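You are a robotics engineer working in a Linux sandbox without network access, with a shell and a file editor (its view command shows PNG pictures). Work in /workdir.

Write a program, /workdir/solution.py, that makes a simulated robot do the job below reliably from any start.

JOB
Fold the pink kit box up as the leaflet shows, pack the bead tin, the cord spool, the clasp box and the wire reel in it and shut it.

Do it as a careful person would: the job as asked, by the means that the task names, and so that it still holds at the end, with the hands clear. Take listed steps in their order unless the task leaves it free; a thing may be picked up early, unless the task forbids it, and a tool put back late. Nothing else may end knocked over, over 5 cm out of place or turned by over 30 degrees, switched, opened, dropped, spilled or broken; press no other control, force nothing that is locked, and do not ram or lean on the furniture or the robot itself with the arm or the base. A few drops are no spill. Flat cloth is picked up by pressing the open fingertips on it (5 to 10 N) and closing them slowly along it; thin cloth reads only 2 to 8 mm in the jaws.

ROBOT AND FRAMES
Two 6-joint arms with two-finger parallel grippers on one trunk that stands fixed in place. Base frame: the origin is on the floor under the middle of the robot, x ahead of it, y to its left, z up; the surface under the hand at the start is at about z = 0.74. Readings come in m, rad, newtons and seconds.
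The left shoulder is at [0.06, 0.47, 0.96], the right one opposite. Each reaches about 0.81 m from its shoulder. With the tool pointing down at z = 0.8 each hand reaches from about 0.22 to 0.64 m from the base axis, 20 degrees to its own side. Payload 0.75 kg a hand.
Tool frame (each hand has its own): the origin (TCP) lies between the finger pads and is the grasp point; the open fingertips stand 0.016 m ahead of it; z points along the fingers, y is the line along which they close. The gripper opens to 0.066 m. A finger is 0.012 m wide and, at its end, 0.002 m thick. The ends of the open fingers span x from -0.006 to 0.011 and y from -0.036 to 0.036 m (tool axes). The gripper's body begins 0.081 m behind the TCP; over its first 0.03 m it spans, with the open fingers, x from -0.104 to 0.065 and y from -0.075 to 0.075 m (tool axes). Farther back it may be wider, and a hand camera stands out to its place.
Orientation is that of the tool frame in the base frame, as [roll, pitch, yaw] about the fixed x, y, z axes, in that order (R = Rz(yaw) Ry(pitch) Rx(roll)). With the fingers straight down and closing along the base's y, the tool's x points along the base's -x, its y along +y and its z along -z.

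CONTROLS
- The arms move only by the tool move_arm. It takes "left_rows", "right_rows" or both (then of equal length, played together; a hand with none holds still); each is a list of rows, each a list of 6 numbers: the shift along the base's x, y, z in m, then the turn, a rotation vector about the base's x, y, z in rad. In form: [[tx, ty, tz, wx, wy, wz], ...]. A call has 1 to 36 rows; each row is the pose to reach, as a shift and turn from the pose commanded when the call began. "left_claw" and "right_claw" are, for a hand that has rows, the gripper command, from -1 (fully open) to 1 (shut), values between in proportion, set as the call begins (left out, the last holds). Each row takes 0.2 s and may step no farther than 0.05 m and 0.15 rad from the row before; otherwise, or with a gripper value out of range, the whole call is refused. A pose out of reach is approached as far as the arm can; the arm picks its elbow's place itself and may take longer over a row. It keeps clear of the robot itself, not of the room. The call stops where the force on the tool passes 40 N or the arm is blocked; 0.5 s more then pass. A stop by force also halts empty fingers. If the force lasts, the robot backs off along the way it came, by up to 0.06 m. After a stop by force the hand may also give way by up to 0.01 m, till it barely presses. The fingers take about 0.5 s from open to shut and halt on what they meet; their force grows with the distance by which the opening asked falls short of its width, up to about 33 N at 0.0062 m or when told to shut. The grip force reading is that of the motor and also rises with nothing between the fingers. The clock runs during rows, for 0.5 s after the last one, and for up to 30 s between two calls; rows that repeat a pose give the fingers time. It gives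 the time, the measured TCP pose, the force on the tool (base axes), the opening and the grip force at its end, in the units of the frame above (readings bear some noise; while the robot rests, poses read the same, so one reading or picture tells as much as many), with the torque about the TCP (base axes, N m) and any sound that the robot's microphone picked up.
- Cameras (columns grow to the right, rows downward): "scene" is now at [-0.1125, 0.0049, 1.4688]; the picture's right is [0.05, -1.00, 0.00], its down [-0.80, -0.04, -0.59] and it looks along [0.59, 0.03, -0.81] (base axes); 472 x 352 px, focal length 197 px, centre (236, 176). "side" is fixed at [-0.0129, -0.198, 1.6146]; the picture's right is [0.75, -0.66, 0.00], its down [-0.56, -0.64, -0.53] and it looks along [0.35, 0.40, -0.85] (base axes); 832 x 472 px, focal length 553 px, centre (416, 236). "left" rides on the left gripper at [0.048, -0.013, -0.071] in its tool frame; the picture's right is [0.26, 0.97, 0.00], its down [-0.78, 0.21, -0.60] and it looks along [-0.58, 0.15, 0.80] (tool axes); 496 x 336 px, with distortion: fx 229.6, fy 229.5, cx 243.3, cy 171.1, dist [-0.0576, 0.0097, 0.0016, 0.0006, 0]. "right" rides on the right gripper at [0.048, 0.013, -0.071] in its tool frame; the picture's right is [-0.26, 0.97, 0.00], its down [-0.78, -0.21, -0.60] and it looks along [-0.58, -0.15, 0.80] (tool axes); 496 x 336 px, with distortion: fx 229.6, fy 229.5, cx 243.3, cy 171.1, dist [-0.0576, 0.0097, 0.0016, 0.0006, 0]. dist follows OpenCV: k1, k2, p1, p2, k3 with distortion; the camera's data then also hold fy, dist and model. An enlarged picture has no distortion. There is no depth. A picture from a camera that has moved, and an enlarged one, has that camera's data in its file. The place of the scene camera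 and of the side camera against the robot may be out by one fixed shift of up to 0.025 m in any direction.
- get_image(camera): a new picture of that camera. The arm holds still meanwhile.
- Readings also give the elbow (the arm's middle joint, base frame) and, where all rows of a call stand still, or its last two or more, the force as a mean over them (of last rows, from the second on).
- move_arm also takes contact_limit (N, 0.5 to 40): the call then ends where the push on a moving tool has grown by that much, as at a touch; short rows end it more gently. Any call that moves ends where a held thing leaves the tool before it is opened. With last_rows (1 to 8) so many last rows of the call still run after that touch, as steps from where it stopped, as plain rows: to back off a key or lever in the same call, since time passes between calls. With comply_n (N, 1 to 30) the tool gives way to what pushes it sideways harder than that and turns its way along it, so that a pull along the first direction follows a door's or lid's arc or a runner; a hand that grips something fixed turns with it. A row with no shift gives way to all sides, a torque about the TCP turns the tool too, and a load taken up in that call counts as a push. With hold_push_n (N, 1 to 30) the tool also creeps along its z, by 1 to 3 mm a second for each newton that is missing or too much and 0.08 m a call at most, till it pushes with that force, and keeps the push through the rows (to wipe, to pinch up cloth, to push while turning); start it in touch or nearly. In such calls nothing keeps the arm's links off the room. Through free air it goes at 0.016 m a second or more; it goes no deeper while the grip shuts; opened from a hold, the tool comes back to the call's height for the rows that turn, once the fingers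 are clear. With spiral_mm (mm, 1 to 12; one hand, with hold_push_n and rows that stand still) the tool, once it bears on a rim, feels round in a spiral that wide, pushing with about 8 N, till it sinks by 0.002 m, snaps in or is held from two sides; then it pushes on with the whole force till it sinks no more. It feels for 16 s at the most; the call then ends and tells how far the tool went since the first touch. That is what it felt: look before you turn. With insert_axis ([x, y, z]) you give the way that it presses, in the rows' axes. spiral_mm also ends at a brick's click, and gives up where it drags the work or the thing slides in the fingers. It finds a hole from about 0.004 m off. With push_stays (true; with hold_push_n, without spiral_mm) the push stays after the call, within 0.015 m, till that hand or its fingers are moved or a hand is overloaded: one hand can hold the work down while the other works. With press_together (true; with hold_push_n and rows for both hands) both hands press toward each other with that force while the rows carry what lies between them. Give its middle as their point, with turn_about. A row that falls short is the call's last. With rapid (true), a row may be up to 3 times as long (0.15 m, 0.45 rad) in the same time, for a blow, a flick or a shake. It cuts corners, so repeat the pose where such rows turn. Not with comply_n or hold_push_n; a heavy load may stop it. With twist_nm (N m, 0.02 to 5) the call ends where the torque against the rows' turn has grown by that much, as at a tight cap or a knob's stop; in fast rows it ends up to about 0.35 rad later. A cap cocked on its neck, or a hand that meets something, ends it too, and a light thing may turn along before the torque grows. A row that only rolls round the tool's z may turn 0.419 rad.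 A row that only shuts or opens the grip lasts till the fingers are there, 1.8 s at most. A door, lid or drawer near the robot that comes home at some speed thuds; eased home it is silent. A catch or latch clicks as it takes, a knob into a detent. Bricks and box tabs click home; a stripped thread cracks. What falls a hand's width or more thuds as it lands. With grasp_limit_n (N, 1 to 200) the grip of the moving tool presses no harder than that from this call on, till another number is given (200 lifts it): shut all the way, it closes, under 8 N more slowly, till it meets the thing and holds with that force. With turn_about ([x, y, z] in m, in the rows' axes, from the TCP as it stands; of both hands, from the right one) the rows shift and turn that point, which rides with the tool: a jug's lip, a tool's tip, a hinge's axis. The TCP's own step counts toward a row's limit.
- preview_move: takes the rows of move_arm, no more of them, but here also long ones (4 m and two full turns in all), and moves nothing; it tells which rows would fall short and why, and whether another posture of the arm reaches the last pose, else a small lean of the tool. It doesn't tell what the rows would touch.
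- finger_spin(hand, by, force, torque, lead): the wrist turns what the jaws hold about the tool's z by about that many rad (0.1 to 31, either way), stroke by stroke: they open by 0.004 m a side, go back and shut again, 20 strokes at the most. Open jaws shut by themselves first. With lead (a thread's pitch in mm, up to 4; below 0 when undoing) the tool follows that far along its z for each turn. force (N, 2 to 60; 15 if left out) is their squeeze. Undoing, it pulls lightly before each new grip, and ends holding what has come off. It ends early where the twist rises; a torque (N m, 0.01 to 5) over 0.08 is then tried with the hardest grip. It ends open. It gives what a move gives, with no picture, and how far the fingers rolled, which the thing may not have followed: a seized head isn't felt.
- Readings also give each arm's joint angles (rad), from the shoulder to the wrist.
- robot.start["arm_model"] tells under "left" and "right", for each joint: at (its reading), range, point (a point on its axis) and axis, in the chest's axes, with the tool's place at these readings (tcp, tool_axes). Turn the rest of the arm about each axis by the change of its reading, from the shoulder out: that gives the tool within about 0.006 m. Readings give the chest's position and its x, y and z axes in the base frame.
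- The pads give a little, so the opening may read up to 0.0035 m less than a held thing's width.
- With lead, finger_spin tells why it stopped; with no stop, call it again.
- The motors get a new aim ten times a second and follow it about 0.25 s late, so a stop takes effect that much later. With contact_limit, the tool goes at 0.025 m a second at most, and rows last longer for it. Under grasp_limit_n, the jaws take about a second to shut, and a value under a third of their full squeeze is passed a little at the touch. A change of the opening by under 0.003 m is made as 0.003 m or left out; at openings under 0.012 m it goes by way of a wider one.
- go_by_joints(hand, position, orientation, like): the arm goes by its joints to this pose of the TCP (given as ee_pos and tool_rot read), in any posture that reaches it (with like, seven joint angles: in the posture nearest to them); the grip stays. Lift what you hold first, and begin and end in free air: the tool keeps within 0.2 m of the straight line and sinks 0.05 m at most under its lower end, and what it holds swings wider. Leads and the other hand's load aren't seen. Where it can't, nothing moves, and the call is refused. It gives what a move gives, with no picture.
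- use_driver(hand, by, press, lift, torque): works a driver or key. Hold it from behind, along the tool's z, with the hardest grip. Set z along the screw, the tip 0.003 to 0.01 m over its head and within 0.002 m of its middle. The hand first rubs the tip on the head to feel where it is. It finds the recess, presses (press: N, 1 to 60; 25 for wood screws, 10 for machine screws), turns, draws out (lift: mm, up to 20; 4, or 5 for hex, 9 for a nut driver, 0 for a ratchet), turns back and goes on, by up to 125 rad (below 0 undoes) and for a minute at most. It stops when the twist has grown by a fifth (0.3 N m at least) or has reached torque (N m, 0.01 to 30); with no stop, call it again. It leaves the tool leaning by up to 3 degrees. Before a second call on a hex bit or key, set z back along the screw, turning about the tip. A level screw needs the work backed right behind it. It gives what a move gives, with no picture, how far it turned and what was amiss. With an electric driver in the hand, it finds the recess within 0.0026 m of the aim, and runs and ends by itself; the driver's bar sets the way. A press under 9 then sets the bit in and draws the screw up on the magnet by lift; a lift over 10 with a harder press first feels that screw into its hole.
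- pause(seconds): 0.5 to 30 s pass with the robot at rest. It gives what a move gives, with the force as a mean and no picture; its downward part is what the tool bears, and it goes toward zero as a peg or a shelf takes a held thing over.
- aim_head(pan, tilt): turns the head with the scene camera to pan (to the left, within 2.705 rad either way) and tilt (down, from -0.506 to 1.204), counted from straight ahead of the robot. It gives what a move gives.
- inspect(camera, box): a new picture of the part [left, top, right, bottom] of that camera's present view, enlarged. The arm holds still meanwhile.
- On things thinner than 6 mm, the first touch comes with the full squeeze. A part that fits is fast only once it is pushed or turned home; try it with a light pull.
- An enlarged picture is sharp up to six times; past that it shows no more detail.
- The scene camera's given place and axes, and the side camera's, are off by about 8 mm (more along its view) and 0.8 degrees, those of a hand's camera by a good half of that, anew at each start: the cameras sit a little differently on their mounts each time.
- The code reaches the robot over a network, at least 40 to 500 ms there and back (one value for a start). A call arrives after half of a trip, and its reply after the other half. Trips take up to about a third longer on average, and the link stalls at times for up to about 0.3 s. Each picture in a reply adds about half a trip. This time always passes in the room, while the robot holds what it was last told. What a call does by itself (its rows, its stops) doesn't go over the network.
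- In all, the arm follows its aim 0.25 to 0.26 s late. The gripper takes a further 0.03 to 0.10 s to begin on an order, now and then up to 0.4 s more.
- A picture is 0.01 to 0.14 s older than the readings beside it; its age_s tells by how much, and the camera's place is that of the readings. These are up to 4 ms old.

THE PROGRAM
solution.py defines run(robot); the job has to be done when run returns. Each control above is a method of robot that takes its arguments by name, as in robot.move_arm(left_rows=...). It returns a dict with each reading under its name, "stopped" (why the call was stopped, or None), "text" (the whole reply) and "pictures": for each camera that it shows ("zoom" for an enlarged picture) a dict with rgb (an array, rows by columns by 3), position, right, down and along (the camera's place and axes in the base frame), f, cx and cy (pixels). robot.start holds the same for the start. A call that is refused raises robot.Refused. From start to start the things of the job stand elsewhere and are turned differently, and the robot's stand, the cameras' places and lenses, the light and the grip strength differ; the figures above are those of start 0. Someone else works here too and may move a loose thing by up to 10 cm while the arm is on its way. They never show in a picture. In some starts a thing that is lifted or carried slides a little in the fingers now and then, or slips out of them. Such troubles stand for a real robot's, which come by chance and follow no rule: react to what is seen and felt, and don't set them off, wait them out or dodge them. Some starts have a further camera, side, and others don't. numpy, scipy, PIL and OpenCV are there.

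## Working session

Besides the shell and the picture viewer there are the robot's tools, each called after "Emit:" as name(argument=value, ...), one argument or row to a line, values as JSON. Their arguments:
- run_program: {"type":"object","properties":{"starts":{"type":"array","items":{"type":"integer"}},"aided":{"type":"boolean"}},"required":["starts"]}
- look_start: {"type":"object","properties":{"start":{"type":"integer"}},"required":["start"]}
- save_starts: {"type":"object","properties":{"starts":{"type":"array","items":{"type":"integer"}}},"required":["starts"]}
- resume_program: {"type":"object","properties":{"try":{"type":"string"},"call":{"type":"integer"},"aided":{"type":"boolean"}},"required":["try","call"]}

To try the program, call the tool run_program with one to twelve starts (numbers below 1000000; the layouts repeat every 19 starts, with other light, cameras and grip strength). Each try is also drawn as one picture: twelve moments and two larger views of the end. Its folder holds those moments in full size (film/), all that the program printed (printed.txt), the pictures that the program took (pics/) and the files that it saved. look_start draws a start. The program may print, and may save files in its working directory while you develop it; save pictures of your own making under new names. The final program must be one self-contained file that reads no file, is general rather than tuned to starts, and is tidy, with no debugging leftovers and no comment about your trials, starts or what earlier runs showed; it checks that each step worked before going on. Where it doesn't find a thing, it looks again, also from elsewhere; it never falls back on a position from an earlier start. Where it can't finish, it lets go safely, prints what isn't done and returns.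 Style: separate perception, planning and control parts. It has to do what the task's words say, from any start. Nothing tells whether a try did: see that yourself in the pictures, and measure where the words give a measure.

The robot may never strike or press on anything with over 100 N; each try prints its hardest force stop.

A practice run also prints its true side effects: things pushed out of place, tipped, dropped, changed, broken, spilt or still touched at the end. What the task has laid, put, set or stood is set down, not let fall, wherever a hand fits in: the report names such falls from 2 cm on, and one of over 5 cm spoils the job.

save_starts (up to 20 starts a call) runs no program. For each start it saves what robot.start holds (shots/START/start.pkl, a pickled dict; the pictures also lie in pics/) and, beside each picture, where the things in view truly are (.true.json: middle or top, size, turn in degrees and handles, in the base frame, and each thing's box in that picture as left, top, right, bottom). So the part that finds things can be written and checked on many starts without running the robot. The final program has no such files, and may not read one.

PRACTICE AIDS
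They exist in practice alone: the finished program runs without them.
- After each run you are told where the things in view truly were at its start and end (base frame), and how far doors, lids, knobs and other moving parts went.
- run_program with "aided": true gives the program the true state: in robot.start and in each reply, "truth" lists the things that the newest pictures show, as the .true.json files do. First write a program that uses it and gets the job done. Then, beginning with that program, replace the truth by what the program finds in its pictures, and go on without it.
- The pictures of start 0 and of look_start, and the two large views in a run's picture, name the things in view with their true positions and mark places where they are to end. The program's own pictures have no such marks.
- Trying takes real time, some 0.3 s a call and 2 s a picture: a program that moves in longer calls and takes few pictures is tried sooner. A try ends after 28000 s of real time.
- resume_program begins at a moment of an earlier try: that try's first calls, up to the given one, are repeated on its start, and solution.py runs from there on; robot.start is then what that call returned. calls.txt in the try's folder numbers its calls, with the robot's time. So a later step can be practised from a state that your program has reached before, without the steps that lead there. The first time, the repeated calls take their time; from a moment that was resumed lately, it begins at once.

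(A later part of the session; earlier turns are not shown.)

```bash
cd /workdir/dev/src; cat 10_geometry.py 30_box.py 50_plan.py
```

```text
"""Folds the pink kit box, packs the four goods in it and shuts it.

Parts: geometry, the arm's model, the box's model, perception, planning, control and the job.
Lengths are in metres and angles in radians unless a name or a comment says otherwise.
"""
import itertools
import re
from collections import namedtuple
from contextlib import suppress
from functools import partial

import cv2
import numpy as np
from scipy.ndimage import map_coordinates
from scipy.optimize import least_squares
from scipy.spatial import cKDTree
from scipy.spatial.transform import Rotation

# ======================================================================== geometry

MM = 0.001
DEG = np.pi / 180
EX, EY, EZ = np.eye(3)
TABLE = 0.74
SIDES = {"left": 1, "right": -1}
OTHER = {"left": "right", "right": "left"}


class Failed(Exception):
    """A step did not work."""


def require(condition, trouble):
    if not condition:
        raise Failed(trouble)


def unit(v):
    v = np.asarray(v, float)
    return v / np.linalg.norm(v)


def turn(vector):
    """Rotation matrix of a rotation vector."""
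    return cv2.Rodrigues(np.asarray(vector, float))[0]


def turn_vector(matrix):
    return Rotation.from_matrix(matrix).as_rotvec()


def wrap(angle):
    return (angle + np.pi) % (2 * np.pi) - np.pi


def tool_frame(z, x):
    """Tool axes with the fingers along z and the tool's x as near as may be to x."""
    z = unit(z)
    x = unit(np.asarray(x, float) - z * np.dot(x, z))
    return np.column_stack([x, np.cross(z, x), z])


def within(corners, points):
    """Which points lie in a convex polygon, going by x and y."""
    edges = np.roll(corners, -1, 0) - corners
    off = points[:, None] - corners
    sides = edges[:, 0] * off[..., 1] - edges[:, 1] * off[..., 0]
    return (sides >= 0).all(1) | (sides <= 0).all(1)


DOWN = tool_frame(-EZ, -EX)


# ======================================================================== the box's model
# The box's frame lies in the middle of its floor, half way up the card: x to the lid, y to the left.

CARD = 2.8 * MM
FLOOR = TABLE + CARD
BOARD_HALF, BOARD_TOP = 75 * MM, TABLE + 10 * MM
GOODS = {"bead tin": (44, 44), "cord spool": (40, 40), "clasp box": (46, 34), "wire reel": (44, 44)}  # mm
GOODS_HEIGHT = 18 * MM
SLOTS = [(29, 33), (29, -33), (-24, 33), (-24, -33)]  # mm
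Place = namedtuple("Place", "xy yaw foot", defaults=(TABLE,))
Panel = namedtuple("Panel", "parent pivot outward corners")


def both_halves(half):
    return half + [(x, -y) for x, y in reversed(half)]


def die_cut():
    """The panels of the blank, parents first, from their flat outlines in millimetres."""
    cut = {"floor": (None, (0, 0), (1, 0), both_halves([(-71.6, 86.5), (71.6, 86.5)])),
           "front wall": ("floor", (-71.6, 0), (-1, 0), both_halves([(-118.7, 88.2), (-71.6, 88.2)])),
           "wall top": ("front wall", (-118.7, 0), (-1, 0), both_halves([(-125.2, 84), (-118.7, 84.2)])),
           "inner wall": ("wall top", (-125.2, 0), (-1, 0), both_halves([(-172.2, 81.2), (-125.2, 84)])),
           "back wall": ("floor", (71.6, 0), (1, 0), both_halves([(71.6, 86.5), (118.4, 86.5)])),
           "lid": ("back wall", (118.4, 0), (1, 0), both_halves([(118.4, 82.8), (251.5, 82.8)])),
           "lid flap": ("lid", (251.5, 0), (1, 0), both_halves([(251.5, 77.8), (291.6, 65.4)]))}
    for side, s in SIDES.items():
        for name, parent, pivot, outward, corners in (
                ("side", "floor", (0, 86.5), (0, 1), [(-69.4, 86.5), (-69.4, 133.6), (69.4, 133.6), (69.4, 86.5)]),
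                ("front ear", side + " side", (-68.1, 111), (-1, 0),
                 [(-129.3, 90.1), (-129.3, 122.2), (-109.2, 132), (-68.1, 132), (-68.1, 90.1)]),
                ("back ear", side + " side", (68.1, 111), (1, 0),
                 [(68.1, 90), (68.1, 132), (104.2, 132), (123.4, 122), (123.4, 90)]),
                ("lid wing", "lid", (185, 82.2), (0, 1),
                 [(126.1, 82.2), (127.7, 90), (133, 98), (142, 106), (153, 113), (168.4, 121), (231.1, 121),
                  (246.3, 82.2)])):
            cut[f"{side} {name}"] = (parent, (pivot[0], s * pivot[1]), (outward[0], s * outward[1]),
                                     [(x, s * y) for x, y in corners][::s])
    return {name: Panel(parent, np.append(pivot, 0) * MM, np.append(outward, 0.0),
                        np.pad(np.array(corners, float), ((0, 0), (0, 1))) * MM)
            for name, (parent, pivot, outward, corners) in cut.items()}


PANELS = die_cut()
OUTLINE = MM * np.array(both_halves([
    (-172.2, 30.3), (-175.2, 32), (-175.2, 63.5), (-172.2, 65), (-172.2, 81.2), (-120.3, 84.2), (-120.3, 90.1),
    (-129.3, 90.1), (-129.3, 122.2), (-109.2, 132), (-69.4, 132), (-69.4, 133.6), (69.4, 133.6), (69.4, 132),
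    (104.2, 132), (123.4, 122), (123.4, 90), (120.1, 90), (120.1, 82.8), (126.1, 82.8), (127.7, 90), (133, 98),
    (142, 106), (153, 113), (168.4, 121), (231.1, 121), (246.1, 82.8), (253.1, 82.8), (253.1, 77.3),
    (291.6, 65.4)]))


class Box:
    """Where the box lies and how far each crease is folded."""

    def __init__(self, x, y, yaw, angles=None):
        self.x, self.y, self.yaw = x, y, yaw
        self.angles = {name: 0.0 for name in PANELS} | dict(angles or {})
        self.axes = turn(EZ * yaw)
        self.origin = np.array([x, y, TABLE + CARD / 2])
        self.placed = {"floor": (self.axes, self.origin)}

    def folded(self, angles):
        return Box(self.x, self.y, self.yaw, self.angles | angles)

    def placement(self, name):
        """Rotation and shift that carry a panel from its flat place to its place in the room."""
        if name not in self.placed:
            panel = PANELS[name]
            rotation, shift = self.placement(panel.parent)
            fold = turn(np.array([panel.outward[1], -panel.outward[0], 0]) * self.angles[name])
            self.placed[name] = rotation @ fold, shift + rotation @ (panel.pivot - fold @ panel.pivot)
        return self.placed[name]

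    def on(self, name, flat):
        """Place in the room of points of a panel, given in the flat blank's frame."""
        rotation, shift = self.placement(name)
        return np.asarray(flat) @ rotation.T + shift

    def at(self, x, y, height):
        """Place in the room of a point given in millimetres, its height counted from the table."""
        return self.origin + self.axes @ [x * MM, y * MM, height * MM - CARD / 2]

    def local(self, point):
        """The reverse of at."""
        return ((point - self.origin) @ self.axes + EZ * CARD / 2) / MM

    def distance(self, other):
        """How far the flat blank's corners lie at most from those of another."""
        flat = np.pad(OUTLINE, ((0, 0), (0, 1)))
        return np.linalg.norm(self.on("floor", flat) - other.on("floor", flat), axis=1).max()


# ======================================================================== planning

Way = namedtuple("Way", "tip rotation force", defaults=(np.zeros(3),))
OPEN, SHUT = 66 * MM, 0.0
FENCE_GAP, GRASP_ROOM = 31 * MM, 18 * MM
CREASE_SPRING = 0.55  # N m for each radian of a first fold and each metre of crease


def lean(box, tilt=0, toward=0, spin=180):
    """Tool axes from degrees in the box's frame: the azimuth of the tool's x, then the fingers' tilt and its way."""
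    hinge = np.array([np.sin(toward * DEG), -np.cos(toward * DEG), 0])
    return box.axes @ turn(hinge * tilt * DEG) @ turn(EZ * (spin + 180) * DEG) @ DOWN


def shifted(way, shift):
    return Way(way.tip + shift, way.rotation)


def swung(way, centre, vector):
    """A pose turned about a point."""
    rotation = turn(vector)
    return way._replace(tip=centre + rotation @ (way.tip - centre), rotation=rotation @ way.rotation)


def reaching(model, tip, least=0):
    """The most upright pose at a point that the arm reaches with ease, or None."""
    heading = np.arctan2(*(tip - model.shoulder)[1::-1])
    for tilt in range(least, 41, 5):
        rotation = turn(EZ * heading) @ turn(-EY * tilt * DEG) @ turn(-EZ * heading) @ DOWN
        q = model.solve(tip, rotation)
        if comfortable(q) and q[2] > 0.8:
            return Way(tip, rotation)
    return None


def easier(model, way):
    """Of a pose and its twin with the fingers swapped, the one that rolls the wrist less."""
    return min((way, way._replace(rotation=way.rotation @ turn(EZ * np.pi))),
               key=lambda twin: abs(model.solve(*twin[:2])[5]))


def board_push(model, board, goal):
    """Start and end of a push with open fingers on an edge, or astride a corner, of the goods board.

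    A push goes nearly square to the edge or along the diagonal, so it may be the first of two legs.
    """
    shift = goal - board.xy
    heading = np.arctan2(shift[1], shift[0])
    eighth = round((heading - board.yaw) / (45 * DEG))
    facing = board.yaw + eighth * 45 * DEG
    forward, course, second = (turn(EZ * angle)[:, 0] for angle in (
        facing, np.clip(heading, facing - 0.2, facing + 0.2), facing + np.copysign(0.65, heading - facing)))
    length = np.linalg.solve(np.column_stack([course, second])[:2], shift)[0]
    behind = (BOARD_HALF * np.sqrt(2) - OPEN / 2 if eighth % 2 else BOARD_HALF) + 6.5 * MM
    tip = np.append(board.xy, TABLE) - behind * forward
    slope = 0.22 if np.linalg.norm((tip - model.shoulder)[:2]) > 0.54 else 0
    touch = easier(model, Way(tip, tool_frame(-EZ - slope * forward, forward)))
    return shifted(touch, -0.012 * forward), shifted(touch, length * course)


class Stroke:
    """The arc on which a fingertip pushes a panel round its crease.

    Each key holds an angle of the crease, the spot on the flat blank that the fingertip follows there
    (millimetres) and the hand's lean (degrees). Of open fingers, the lower one pushes.
    """

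    def __init__(self, box, panel, keys, gap=SHUT):
        self.box, self.name, self.panel = box, panel, PANELS[panel]
        self.keys, self.gap = np.array(keys, float), gap
        lower = -np.sign(lean(box, *self.keys[0, 3:])[2, 1])
        self.points = finger_points(gap, [lower] if gap else [1, -1])
        self.blade = EY * lower * gap / 2
        self.along = np.cross(EZ, self.panel.outward)
        spot = np.append(self.keys[-1, 1:3], 0) * MM
        self.face = next(panel.corners for panel in PANELS.values() if within(panel.corners, spot[None]))
        self.radius = (spot - self.panel.pivot) @ self.panel.outward
        self.spring = (CREASE_SPRING * np.ptp(self.panel.corners @ self.along)
                       / np.ptp(self.panel.corners @ self.panel.outward))

    def way(self, angle, push=0.0):
        x, y, *hand = (np.interp(angle / DEG, self.keys[:, 0], column) for column in self.keys[:, 1:].T)
        box, rotation = self.box.folded({self.name: angle}), lean(self.box, *hand)
        return Way(box.on(self.name, [x * MM, y * MM, 0]) - rotation @ self.blade, rotation,
                   push * box.placement(self.name)[0][:, 2])

    def arc(self, start, end, push=0.0):
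        count = int(abs(end - start) * self.radius / (6 * MM)) + 1
        return [self.way(angle, push) for angle in np.linspace(start, end, count + 1)[1:]]

    def pushed(self, way):
        """The angle to which the fingers push the panel in a pose."""
        rotation, shift = self.box.placement(self.panel.parent)
        local = (way.tip + self.points @ way.rotation.T - shift) @ rotation - self.panel.pivot
        out, up = local @ self.panel.outward, local[:, 2]
        radius = np.hypot(out, up)
        flat = self.panel.pivot + np.outer(local @ self.along, self.along) + np.outer(radius, self.panel.outward)
        touching = within(self.face, flat)
        touching[0] = True
        angles = wrap(np.arctan2(up, out) - np.pi / 2) + np.pi / 2 + CARD / 2 / radius
        return angles[touching].max()

    def angle_for(self, wanted):
        """How far round its arc the fingertip has to go to push the panel to an angle."""
        angle = wanted
        for _ in range(12):
            angle += 0.6 * (wanted - self.pushed(self.way(angle)))
        return angle


def roll_way(box, wall, roll, gap):
    """Pose in which the right hand's far finger pushes the front wall and its inner wall to angles in degrees."""
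    folded = box.folded({"front wall": wall * DEG, "wall top": min(0.7 * roll, 90) * DEG,
                         "inner wall": max(0.3 * roll, roll - 90) * DEG})
    touch = folded.on("inner wall", MM * np.array([-156, -30, -1.4]))
    behind = 18 * MM * max(0, np.sin((115 - wall - roll) * DEG)) + 1.8 * MM + gap / 2
    push = np.interp(roll, (0, 15, 35, 60), (2, 5.5, 5.5, 4)) * folded.placement("inner wall")[0][:, 2]
    return Way(touch - behind * box.axes[:, 0], lean(box, spin=270), push)


def front_grip(box, y, spin, height=24):
    return Way(box.at(-68.3, y, height), lean(box, spin=spin))


def fence_way(box, tilt, x=-73, height=32):
    """Pose with the right hand's lower fingertip on the front wall and its upper one over that wall."""
    rotation = lean(box, tilt, 0, 90)
    return Way(box.at(x, 0, height) + rotation[:, 1] * FENCE_GAP / 2, rotation)


def swing_way(box, back, lid, push=0):
    """Pose in which two fingertips push the back wall and the lid from behind to angles in degrees."""
    x, tilt = (np.interp(back + lid, (45, 66, 88, 135, 156), values)
               for values in ((226, 222, 188, 182, 172), (46, 42, 38, 30, 24)))
    folded = box.folded({"back wall": back * DEG, "lid": lid * DEG})
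    behind = 1.4 + 5.5 * abs(np.sin((back + lid + tilt) * DEG))
    return Way(folded.on("lid", MM * np.array([x, 0, -behind])), lean(box, tilt, 180, 0),
               push * folded.placement("lid")[0][:, 2])


def tuck_way(box, lid, flap, push=0, off=1.4):
    """Pose with the right hand's lower fingertip on the flap and its upper one over the lid; angles in degrees."""
    folded = box.folded({"back wall": 90 * DEG, "lid": lid * DEG, "lid flap": flap * DEG})
    rotation = lean(box, 45, 0, 90)
    return Way(folded.on("lid flap", MM * np.array([279, 0, -off])) + rotation[:, 1] * FENCE_GAP / 2, rotation,
               push * box.axes[:, 0])


def lid_press_way(box):
    return Way(box.at(-52, 0, 50), lean(box, 2, 180, 90))


def slab_points(place, length, width, height):
    """Points all over the top of a flat thing; one that is as wide as long and small counts as round."""
    x, y = (grid.ravel() for grid in np.meshgrid(*(np.linspace(-size / 2, size / 2, int(size / 0.004))
                                                   for size in (length, width))))
    keep = np.hypot(x, y) <= (length / 2 + MM if length == width < 0.1 else 1)
    return np.column_stack([x, y, 0 * x])[keep] @ turn(EZ * place.yaw).T + [*place.xy, place.foot + height]


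def box_points(box):
    """Points all over the panels, but for the floor."""
    flat = np.pad(np.mgrid[-0.175:0.295:0.004, -0.135:0.135:0.004].reshape(2, -1).T, ((0, 0), (0, 1)))
    return np.vstack([box.on(name, flat[within(panel.corners, flat)]) for name, panel in PANELS.items() if panel.parent])


def plan_grasp(model, name, goods, board, box):
    """The pose in which to take a good with most room for the fingers, and its width between them."""
    good, (length, width) = goods[name], MM * np.array(GOODS[name])
    near = [slab_points(place, *MM * np.array(GOODS[other]), GOODS_HEIGHT)
            for other, place in goods.items() if other != name] + [box_points(box)]
    if good.foot < BOARD_TOP:
        near.append(slab_points(board, 2 * BOARD_HALF, 2 * BOARD_HALF, BOARD_TOP - TABLE))
    obstacles, upright = cKDTree(np.vstack(near)), reaching(model, np.append(good.xy, good.foot + 3 * MM))
    require(upright, f"the {name} is out of reach")
    if length == width:
        turns = [(box.yaw + angle * DEG, width) for angle in range(-90, 90, 15)]
    else:
        turns = [(wrap(2 * good.yaw + k * np.pi) / 2, size) for k, size in enumerate((width, length))]
    grasps = []
    for angle, size in turns:
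        way = Way(upright.tip, upright.rotation @ turn(-EZ * angle))
        room = obstacles.query(way.tip + finger_points(size + GRASP_ROOM, [1, -1]) @ way.rotation.T)[0].min()
        grasps.append((min(room, 9 * MM) - abs(angle) * MM - 0.2 * size, way, size))
    return max(grasps, key=lambda grasp: grasp[0])[1:]


def slot_distances(box, goods):
    """For each good, how far it lies from each of the slots in the box."""
    return {name: np.array([np.linalg.norm(good.xy - box.at(*slot, 0)[:2]) for slot in SLOTS])
            for name, good in goods.items()}


def line(model, start, end, step=0.03, turn_step=0.11):
    """Way points on a straight line; the tool turns as it would if the joints went straight there."""
    a, b = model.solve(*start[:2]), model.solve(*end[:2])
    swing = turn_vector(end.rotation @ start.rotation.T)
    count = max(1, int(np.ceil(np.linalg.norm(end.tip - start.tip) / step - 1e-6)))
    while True:
        shares = np.arange(count + 1) / count
        if np.linalg.norm(swing) < 0.6:
            rotations = [turn(swing * s) @ start.rotation for s in shares]
        else:
            rotations = [model.tip_pose(a + (b - a) * s)[1] for s in shares]
        if all(np.linalg.norm(turn_vector(r @ before.T)) <= turn_step for before, r in zip(rotations, rotations[1:])):
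            return [Way(start.tip + (end.tip - start.tip) * s, r, start.force + (end.force - start.force) * s)
                    for s, r in zip(shares[1:], rotations[1:])]
        count += 1 + count // 6


def comfortable(q):
    """Whether joint angles keep clear of their stops, a straight elbow and a straight wrist."""
    return 0.55 < q[2] < 2.9 and q[1] < 1.19 and abs(q[3]) < 2.6 and 0.3 < q[4] < 2.12 and abs(q[5]) < 2.9


def survey_poses(model, box, others, count, random):
    """Varied hand poses, clear of other things, from which the hand's camera sees much of the flat blank's outline."""
    rim = box.on("floor", np.pad(OUTLINE_POINTS.data[::40], ((0, 0), (0, 1))))
    poses = []
    for _ in range(20000):
        tip = box.at(random.uniform(-120, 140), random.uniform(-140, 140), random.uniform(70, 150))
        heading = np.arctan2(*(tip - model.shoulder)[1::-1])
        rotation = (turn(EZ * heading) @ turn([random.uniform(-0.6, 0.6), random.uniform(-0.8, 0.3), 0])
                    @ turn(EZ * random.uniform(-2.4, 2.4)) @ DOWN)
        q = model.solve(tip, rotation)
        palm = (tip - 0.13 * rotation[:, 2])[:2]
        if (not comfortable(q) or q[2] < 0.7 or abs(q[3]) > 1.4 or q[4] < 0.5 or palm[0] < 0.3
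                or (np.linalg.norm(others - palm, axis=1) < 0.16).any()):
            continue
        rays = (rim - tip) @ rotation - [0.045, 0, -0.087]
        ahead, aside = np.arctan2(-rays[:, 0], rays[:, 2]), np.arctan2(rays[:, 1], np.hypot(rays[:, 0], rays[:, 2]))
        in_view = (ahead > 0.1) & (ahead < 1.2) & (np.abs(aside) < np.where(ahead < 0.45, 0.7, 0.3))
        if in_view.mean() > 0.3:
            poses.append((q, Way(tip, rotation)))
            if len(poses) == 12 * count:
                break
    chosen = poses[:1]
    while len(chosen) < min(count, len(poses)):
        chosen.append(max(poses, key=lambda pose: min(
            np.linalg.norm((pose[0] - q) * [4, 2, 1.5, 1, 1, 0.6]) for q, _ in chosen)))
    return [way for _, way in sorted(chosen, key=lambda pose: pose[0][5] + pose[0][3])]
```

```bash
cd /workdir/dev/src; cat 60_control.py 65_look.py 70_job.py
```

```text
# ======================================================================== control

MOST_ROWS = 36
PARK = {side: Way(np.array([0.28, 0.28 * sign, 0.94]), DOWN) for side, sign in SIDES.items()}
AWAY = {side: Way(np.array([0.26, 0.42 * sign, 1.0]), DOWN) for side, sign in SIDES.items()}


class Arm:
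    """One arm's state, and the commands that make its soft joints follow a path of the fingertips."""

    def __init__(self, side, start):
        chest = np.array(start["chest position"]) + start["arm_model"][side]["point"][1]
        self.side, self.model = side, ArmModel(side, chest)
        self.heading = np.zeros(6)
        self.gripped_at = None
        self.take(start)
        self.commanded, self.target = (self.read[0], DOWN), self.pose

    def take(self, reply):
        self.read = (np.array(reply[self.side + "_ee_pos"]),
                     Rotation.from_euler("xyz", reply[self.side + "_tool_rot"]).as_matrix())
        self.q = self.model.read_joints(*self.read)
        self.gap = reply[self.side + "_finger_gap"]

    @property
    def pose(self):
        return Way(*self.model.tip_pose(self.q))

    def drive(self, way):
        """A way point's joint angles, and how far beyond them to aim for its force."""
        q = self.model.solve(way.tip, way.rotation)
        return q, self.model.tip_jacobian(q).T @ way.force / STIFFNESS

    def aims(self, path):
        """Poses to command for a path, with sag, friction and the wanted push allowed for."""
        poses, before = [], sum(self.drive(self.target))
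        for way in path:
            q, push = self.drive(way)
            self.heading = np.clip(self.heading + (q + push - before) / 0.002, -1, 1)
            load = self.model.load(q)
            poses.append(self.model.read_pose(q - SAG * load + push
                                              + self.heading * (PLAY + PLAY_PER_LOAD * np.abs(load))))
            before = q + push
        self.target = path[-1]
        return poses


def short_steps(starts, aims):
    """The hands' lists of poses, made equally long and filled in so that no row steps too far."""
    rows = {side: [starts[side]] for side in aims}
    for k in range(max(map(len, aims.values()))):
        steps = {}
        for side, poses in aims.items():
            (position, rotation), (new_position, new_rotation) = rows[side][-1], poses[min(k, len(poses) - 1)]
            steps[side] = position, rotation, new_position - position, turn_vector(new_rotation @ rotation.T)
        count = 1 + int(max(max(np.linalg.norm(step[2]) / 0.048, np.linalg.norm(step[3]) / 0.145)
                            for step in steps.values()))
        for side, (position, rotation, shift, swing) in steps.items():
            rows[side] += [(position + shift * share, turn(swing * share) @ rotation)
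                           for share in np.arange(1, count + 1) / count]
    return {side: poses[1:] for side, poses in rows.items()}


class Body:
    """The robot's arms, head and cameras."""

    def __init__(self, robot):
        self.robot = robot
        self.arms = {side: Arm(side, robot.start) for side in SIDES}
        self.gains = {camera: colour_gains(picture) for camera, picture in robot.start["pictures"].items()}
        self.mounts = {side: [] for side in SIDES}
        self.heard = ""
        self.scene = None

    def take(self, reply):
        for arm in self.arms.values():
            arm.take(reply)
        self.heard += reply["text"].lower()

    def unwind(self, side):
        """Goes out of the way by the joints, after which the commanded pose is known exactly."""
        arm, position = self.arms[side], AWAY[side].tip
        mirror = -SIDES[side]
        like = np.insert(arm.model.read_joints(position, DOWN) * [mirror, 1, 1, mirror, 1, mirror], 2, 0)
        self.take(self.robot.go_by_joints(hand=side, position=position.tolist(), orientation=[np.pi, 0, np.pi],
                                          like=like.tolist()))
        arm.commanded, arm.target = (position, DOWN), arm.pose

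    def follow(self, paths, gaps=None, carrying=False, **options):
        """Plays paths of one way point a row, together; gaps gives openings of the fingers."""
        aims = {side: self.arms[side].aims(path) for side, path in paths.items()}
        for side, gap in (gaps or {}).items():
            if gap is not None:
                self.arms[side].gripped_at = None
                options[side + "_claw"] = float(np.clip(1 - 2 * gap / OPEN, -1, 1))
        for _ in range(20):
            aims = short_steps({side: arm.commanded for side, arm in self.arms.items()}, aims)
            played = self.play({side: poses[:MOST_ROWS] for side, poses in aims.items()}, options, carrying)
            aims = {side: poses[played:] for side, poses in aims.items()}
            if not any(aims.values()):
                return
        raise Failed("a move did not come to its end")

    def play(self, aims, options, carrying):
        """One call of move_arm; tells how many rows were played. Card that gives in the jaws may end it early."""
        rows = {}
        for side, poses in aims.items():
            position, rotation = self.arms[side].commanded
            rows[side + "_rows"] = [np.r_[p - position, turn_vector(r @ rotation.T)].tolist() for p, r in poses]
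        reply = self.robot.move_arm(**rows, **options)
        self.take(reply)
        why = reply["stopped"] or ("out of reach" if "out of reach" in reply["text"] else "")
        for side, poses in aims.items():
            self.arms[side].commanded = self.arms[side].read if why else poses[-1]
        if not why:
            return MOST_ROWS
        if "left the tool" in why and not carrying:
            return int(re.search(r"row (\d+)", why + " row 1")[1]) - 1
        for side in aims:
            self.arms[side].target = self.arms[side].pose
        raise Failed(f"a move was cut short: {why}")

    def route(self, side, ways, step):
        """Straight lines from an arm's last target through way points."""
        arm = self.arms[side]
        return [point for start, end in zip([arm.target, *ways], ways) for point in line(arm.model, start, end, step)]

    def go(self, side, *ways, step=0.035, gap=None, **options):
        self.follow({side: self.route(side, ways, step)}, {side: gap}, **options)

    def go_both(self, ways, step=0.035):
        self.follow({side: self.route(side, points, step) for side, points in ways.items()})

    def line_up(self, side, way):
        """Brings a free hand exactly to a pose by repeating one approach; gives the pose aimed at for that."""
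        arm, aim = self.arms[side], way
        outward = unit((way.tip - arm.model.shoulder) * [1, 1, 0])
        for attempt in range(3):
            if attempt:
                aim = shifted(aim, way.tip - arm.pose.tip)
            self.go(side, shifted(aim, MM * (9 * EZ - 4 * outward + 3 * np.cross(EZ, outward))))
            self.go(side, aim, step=0.003)
            if np.linalg.norm(arm.pose.tip - way.tip) < 0.7 * MM:
                break
        return aim

    def grip(self, side, gap, force=200):
        """Moves the fingers with the arm at rest; gives the opening that they come to."""
        arm = self.arms[side]
        self.follow({side: [arm.target] * (2 if gap else 5)}, {side: gap}, grasp_limit_n=force)
        arm.gripped_at = None if gap else arm.pose
        return arm.gap

    def wait(self, seconds):
        self.take(self.robot.pause(seconds=seconds))

    def raised(self, side, height=0.075):
        target = self.arms[side].target
        return shifted(target, max(0, TABLE + height - target.tip[2]) * EZ)

    def park(self, *sides, at=PARK):
        self.go_both({side: [self.raised(side), at[side]] for side in sides or SIDES})

    def hover(self, side, way, gap, height=0.075):
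        """Goes over the things on the table to above a pose."""
        above = shifted(way, max(0.015, TABLE + height - way.tip[2]) * EZ)
        if self.arms[side].target.tip[2] < TABLE + height - MM:
            self.go(side, self.raised(side, height))
        self.go(side, above, gap=gap, grasp_limit_n=200)

    def press(self, ways, force):
        """Brings hovering fingertips down on things and leans on them."""
        self.go_both({side: [shifted(way, 10 * MM * EZ)] for side, way in ways.items()}, step=0.02)
        self.go_both({side: [way] for side, way in ways.items()}, step=0.004)
        for shares in ((0.4, 0.7, 1), (1,)):
            for side in ways:
                arm = self.arms[side]
                arm.target = arm.pose._replace(force=arm.target.force)
            self.follow({side: [self.arms[side].target._replace(force=-force * share * EZ) for share in shares]
                         for side in ways})

    def unpress(self, *sides):
        paths = {}
        for side in sides:
            arm = self.arms[side]
            paths[side] = ([arm.pose._replace(force=arm.target.force[2] * EZ / 2), arm.pose]
                           + line(arm.model, arm.pose, shifted(arm.pose, 0.025 * EZ), 0.009))
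        self.follow(paths)

    def drag(self, starts, ends, force):
        """Slides a flat thing over the table under hovering fingertips."""
        self.press(starts, force)
        count = int(max(np.linalg.norm(ends[side].tip - starts[side].tip) for side in starts) / 0.008) + 1
        paths = {}
        for side, start in starts.items():
            shift, swing = ends[side].tip - start.tip, turn_vector(ends[side].rotation @ start.rotation.T)
            push = force * (0.4 * shift / max(np.linalg.norm(shift), 0.02) - EZ)
            touch = self.arms[side].pose.tip
            paths[side] = [Way(touch + shift * share, turn(swing * share) @ start.rotation, push)
                           for share in np.arange(count + 1) / count]
        self.follow(paths)
        self.unpress(*starts)

    def let_go(self):
        """Sets down what is held where it was taken and draws both hands back, one that holds a thing down last."""
        for side, arm in sorted(self.arms.items(), key=lambda item: -item[1].target.force[2]):
            if arm.gripped_at and arm.gap > MM:
                with suppress(Failed):
                    above = shifted(arm.gripped_at, (arm.pose.tip - arm.gripped_at.tip) * EZ)
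                    self.go(side, above, arm.gripped_at, step=0.008)
                with suppress(Failed):
                    self.grip(side, arm.gap + 12 * MM)
            with suppress(Failed):
                back = shifted(arm.pose, -0.04 * arm.pose.rotation[:, 2])
                self.go(side, arm.pose, back if arm.pose.tip[2] < TABLE + 0.15 else arm.pose, step=0.01)
            with suppress(Failed):
                self.park(side)
            with suppress(self.robot.Refused):
                self.unwind(side)

    def picture(self, camera):
        return View(self.robot.get_image(camera=camera)["pictures"][camera], self.gains[camera])

    def aim_head(self, pan, tilt):
        self.take(self.robot.aim_head(pan=pan, tilt=tilt))
        self.scene = self.picture("scene")

    def look(self, points=None, margin=0.025):
        """A scene picture; if points are given, it is enlarged so that it just holds them and a margin."""
        if points is None:
            view = self.picture("scene")
        else:
            pixels, room = self.scene.project(points), margin / self.scene.pixel_size(points[0])
            size = np.array(self.scene.rgb.shape[1::-1])
            low = np.clip(np.floor(pixels.min(0) - room), 0, size - 20)
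            corners = np.r_[low, np.clip(np.ceil(pixels.max(0) + room), low + 20, size)].astype(int).tolist()
            view = View(self.robot.inspect(camera="scene", box=corners)["pictures"]["zoom"], self.gains["scene"])
        view.axes, view.position = self.scene.axes, self.scene.position
        return view

    def survey(self, side):
        """A hand camera's picture, with the pose that the readings give."""
        view = self.picture(side)
        position, rotation = self.arms[side].read
        self.mounts[side].append((rotation.T @ view.axes, (view.position - position) @ rotation))
        return view

    def mount(self, side):
        """The hand camera's given axes and place in the tool frame."""
        axes, places = zip(*self.mounts[side])
        return Rotation.from_matrix(np.array(axes)).mean().as_matrix(), np.median(places, axis=0)

    def look_down(self, side):
        """A hand camera's picture, with its true pose."""
        view, arm = self.picture(side), self.arms[side]
        view.axes, view.position = arm.model.camera_pose(arm.q, self.mount(side))
        return view


# ======================================================================== keeping track of things


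class Bench:
    """What is known of the things on the table, and how to look for them."""

    def __init__(self, body):
        self.body = body
        self.box = self.board = self.board_home = self.others = None
        self.goods = {}
        self.shots = {side: [] for side in SIDES}
        self.random = np.random.default_rng(0)

    def spot(self, x, y):
        """A point on the table that is given from the robot, as the cameras have it."""
        return np.array([x, y]) + np.mean([arm.model.error[3:5] for arm in self.body.arms.values()], axis=0)

    def box_at(self, x, y, yaw):
        """The box as it would lie at a place that is given from the robot, with its yaw in degrees."""
        return Box(*self.spot(x, y), yaw * DEG, self.box.angles)

    def expect(self, angles):
        """Takes angles in degrees as the guess for the next look."""
        self.box = self.box.folded({name: angle * DEG for name, angle in angles.items()})

    def angle(self, *creases):
        """The sum of some creases' angles, in degrees."""
        return sum(self.box.angles[name] for name in creases) / DEG

    def blank_rim(self, box):
        flat = np.pad(OUTLINE, ((0, 0), (0, 1)))
        views = [self.body.look(box.on("floor", flat[half])) for half in (flat[:, 0] < 0.13, flat[:, 0] > 0.1)]
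        return [np.vstack(rays) for rays in zip(*map(card_rim, views))]

    def see_blank(self):
        rough = find_blank(self.body.look())
        box = rough and place_blank(self.blank_rim(rough), self.body.scene, rough)
        require(box, "the flat box was not found")
        self.box = box

    def see_box(self, *creases):
        """Finds the box anew, and the angles of some creases, looking farther afield if need be."""
        box = self.box
        for margin in (0.03, 0.15, 0.03, 0.03):
            guess = box
            box, agreement = fit_box(self.body.look(np.vstack(box_solids(guess)), margin), guess, creases)
            if margin < 0.1 and agreement > 0.55 and box.distance(guess) < 0.025:
                self.box = box
                return
        raise Failed("the box was not found as it should be")

    def check_box(self):
        """Makes sure that the box still lies where the hands are about to meet it."""
        before = self.box
        self.see_box()
        require(self.box.distance(before) < 0.008, "the box has moved")

    def see_ears(self, side):
        ears = [f"{side} {end} ear" for end in ("front", "back")]
        view = self.body.look([self.box.at(x, 70 * SIDES[side], 45) for x in (-100, 100)])
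        self.box = self.box.folded({ear: ear_angle(view, self.box, ear) for ear in ears})

    def see_board(self):
        for guess in [self.board] * bool(self.board) + [None]:
            guess = guess or find_board(self.body.look(), self.box)
            board, agreement = fit_board(self.body.look(board_solid(guess), 0.04), guess, self.box)
            if agreement > 0.6 and np.linalg.norm(board.xy - guess.xy) < 0.035:
                self.board = board
                return
        raise Failed("the goods board was not found")

    def search(self):
        """Points with pictures round them: the board and the box, the table near them, then by the hand's camera."""
        likely = [self.board.xy, self.box.origin[:2]]
        for centre in likely + [self.spot(x, y) for y in (-0.3, -0.1, -0.5, 0.1) for x in (0.3, 0.47)]:
            yield centre, self.body.look([np.append(centre, BOARD_TOP)], 0.125)
        for centre in likely:
            way = reaching(self.body.arms["right"].model, np.append(centre - [0.04, 0], TABLE + 0.14))
            if way:
                self.body.hover("right", way, OPEN)
                view = self.body.look_down("right")
                self.body.park("right", at=AWAY)
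                yield centre, view

    def see_goods(self):
        self.goods = {}
        for centre, view in self.search():
            for name in GOODS:
                good = name not in self.goods and find_good(view, name, centre, 0.14, BOARD_TOP)
                if good:
                    self.goods[name] = settled(view, good, self.board, self.box)
            if len(self.goods) == len(GOODS):
                return
        raise Failed("not found: the " + ", the ".join(name for name in GOODS if name not in self.goods))

    def see_good_below(self, name):
        view, before = self.body.look_down("right"), self.goods[name]
        good = find_good(view, name, before.xy, 0.06, before.foot)
        require(good and np.linalg.norm(good.xy - before.xy) < 0.012, f"the {name} has moved")
        self.goods[name] = good


# ======================================================================== the job: making room

# Places as the robot has them: of the goods board while it is out of the way, and of the box, with its yaw in degrees.
BOARD_ASIDE = (0.40, -0.39)
MIDDLE, NEAR, FLAP_PLACE = (0.38, 0.0, 0), (0.315, 0.0, 0), (0.32, 0.05, -25)
TRAY_PLACES = {"right": MIDDLE, "left": (0.38, -0.045, 0)}
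WING_PLACES = {"right": NEAR, "left": (0.325, -0.09, 15)}
PACKING_PLACE, SHUTTING_PLACE = (0.35, -0.03, 0), (0.34, 0.03, 90)


def get_bearings(bench):
    """Finds the flat box and, by its known shape, the true pose of the scene camera; then what else is there."""
    body = bench.body
    for side in SIDES:
        body.unwind(side)
    for pan, tilt in ((0.0, 0.95), (0.15, 1.05), (-0.15, 0.85)):
        body.aim_head(pan, tilt)
        box = find_blank(body.scene)
        sighting = box and sight_blank(bench.blank_rim(box), body.scene.axes, body.scene.position, box)
        if sighting and sighting.good:
            break
    else:
        raise Failed("the flat box was not found")
    body.scene.axes, body.scene.position = box.axes @ sighting.axes, box.origin + box.axes @ sighting.position
    bench.box, bench.board = box, None
    bench.see_board()
    bench.others = other_things(body.scene, box, bench.board)


def calibrate(bench, side, count):
    """Measures an arm's errors with its own camera over the flat box."""
    body, model = bench.body, bench.body.arms[side].model
    box, shots = bench.box, []
    for way in survey_poses(model, box, bench.others, count, bench.random):
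        body.go(side, way, way, gap=OPEN)
        view = body.survey(side)
        shots.append(Shot(view, card_rim(view), box))
    body.park(side, at=AWAY)
    bench.see_blank()
    require(box.distance(bench.box) < 2 * MM, "the box has moved")
    bench.shots[side] += shots
    require(shots and calibrate_arm(model, body.mount(side), bench.shots[side]) >= count - 1,
            "too few pictures agree")


def slide_board(bench, goal, tolerance):
    """Pushes the goods board by its edge with the right hand's open fingers, just clear of the table."""
    body, arm = bench.body, bench.body.arms["right"]
    for _ in range(6):
        bench.see_board()
        board = bench.board
        if (np.abs(goal - board.xy) < tolerance).all():
            return
        start, end = board_push(arm.model, board, goal)
        body.hover("right", start, OPEN)
        bench.see_board()
        require(np.linalg.norm(bench.board.xy - board.xy) < 0.008, "the goods board has moved")
        bench.board_home = bench.board_home or board
        body.press({"right": start}, 5)
        lift = (np.clip(arm.pose.tip[2] - TABLE, -3 * MM, 3 * MM) + 5 * MM) * EZ
        body.go("right", arm.pose, shifted(start, lift + 0.004 * EZ), shifted(start, lift), step=0.004)
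        body.go("right", shifted(end, lift), shifted(end, lift + 0.008 * unit(start.tip - end.tip)), step=0.009)
        body.park("right", at=AWAY)
        bench.board = board._replace(xy=board.xy + (end.tip - start.tip)[:2])
    raise Failed("the goods board did not slide")


def push_board_aside(bench):
    slide_board(bench, bench.spot(*BOARD_ASIDE), (0.05, 0.025))


def drag_blank(bench, goal):
    """Slides the flat box under both hands, or under the nearer one where the other does not reach."""
    body, box = bench.body, bench.box
    starts, ends = ({side: reaching(body.arms[side].model, place.at(30, 110 * sign, 3), least=10)
                     for side, sign in SIDES.items()} for place in (box, goal))
    if not all(starts.values()) or bench.angle("left side", "right side") > 10:
        side = "left" if box.y > goal.y else "right"
        starts, ends = ({side: reaching(body.arms[side].model, place.at(0, 0, 3))} for place in (box, goal))
        require(starts[side], "the box is out of reach")
    for side, way in starts.items():
        body.hover(side, way, SHUT)
    bench.check_box()
    bench.box = goal
    body.drag(starts, ends, 11)


def slide_tray(bench, place, tolerance=0.025):
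    """Brings the open box to a place, by a side wall if one stands."""
    for _ in range(6):
        goal = bench.box_at(*place)
        if bench.box.distance(goal) < tolerance:
            return
        standing = [side for side in SIDES if bench.angle(side + " side") > 60]
        if standing:
            side = max(standing, key=lambda side: SIDES[side] * (bench.box.y - goal.y))
            set_down(bench.body, side, lift_by_side(bench, side, -42, 12 * MM, place))
        else:
            drag_blank(bench, goal)
        bench.body.park(at=AWAY)
        bench.see_box()
    raise Failed("the box did not slide")


def centre_blank(bench):
    bench.see_blank()
    slide_tray(bench, MIDDLE, 0.02)
    bench.see_blank()
```

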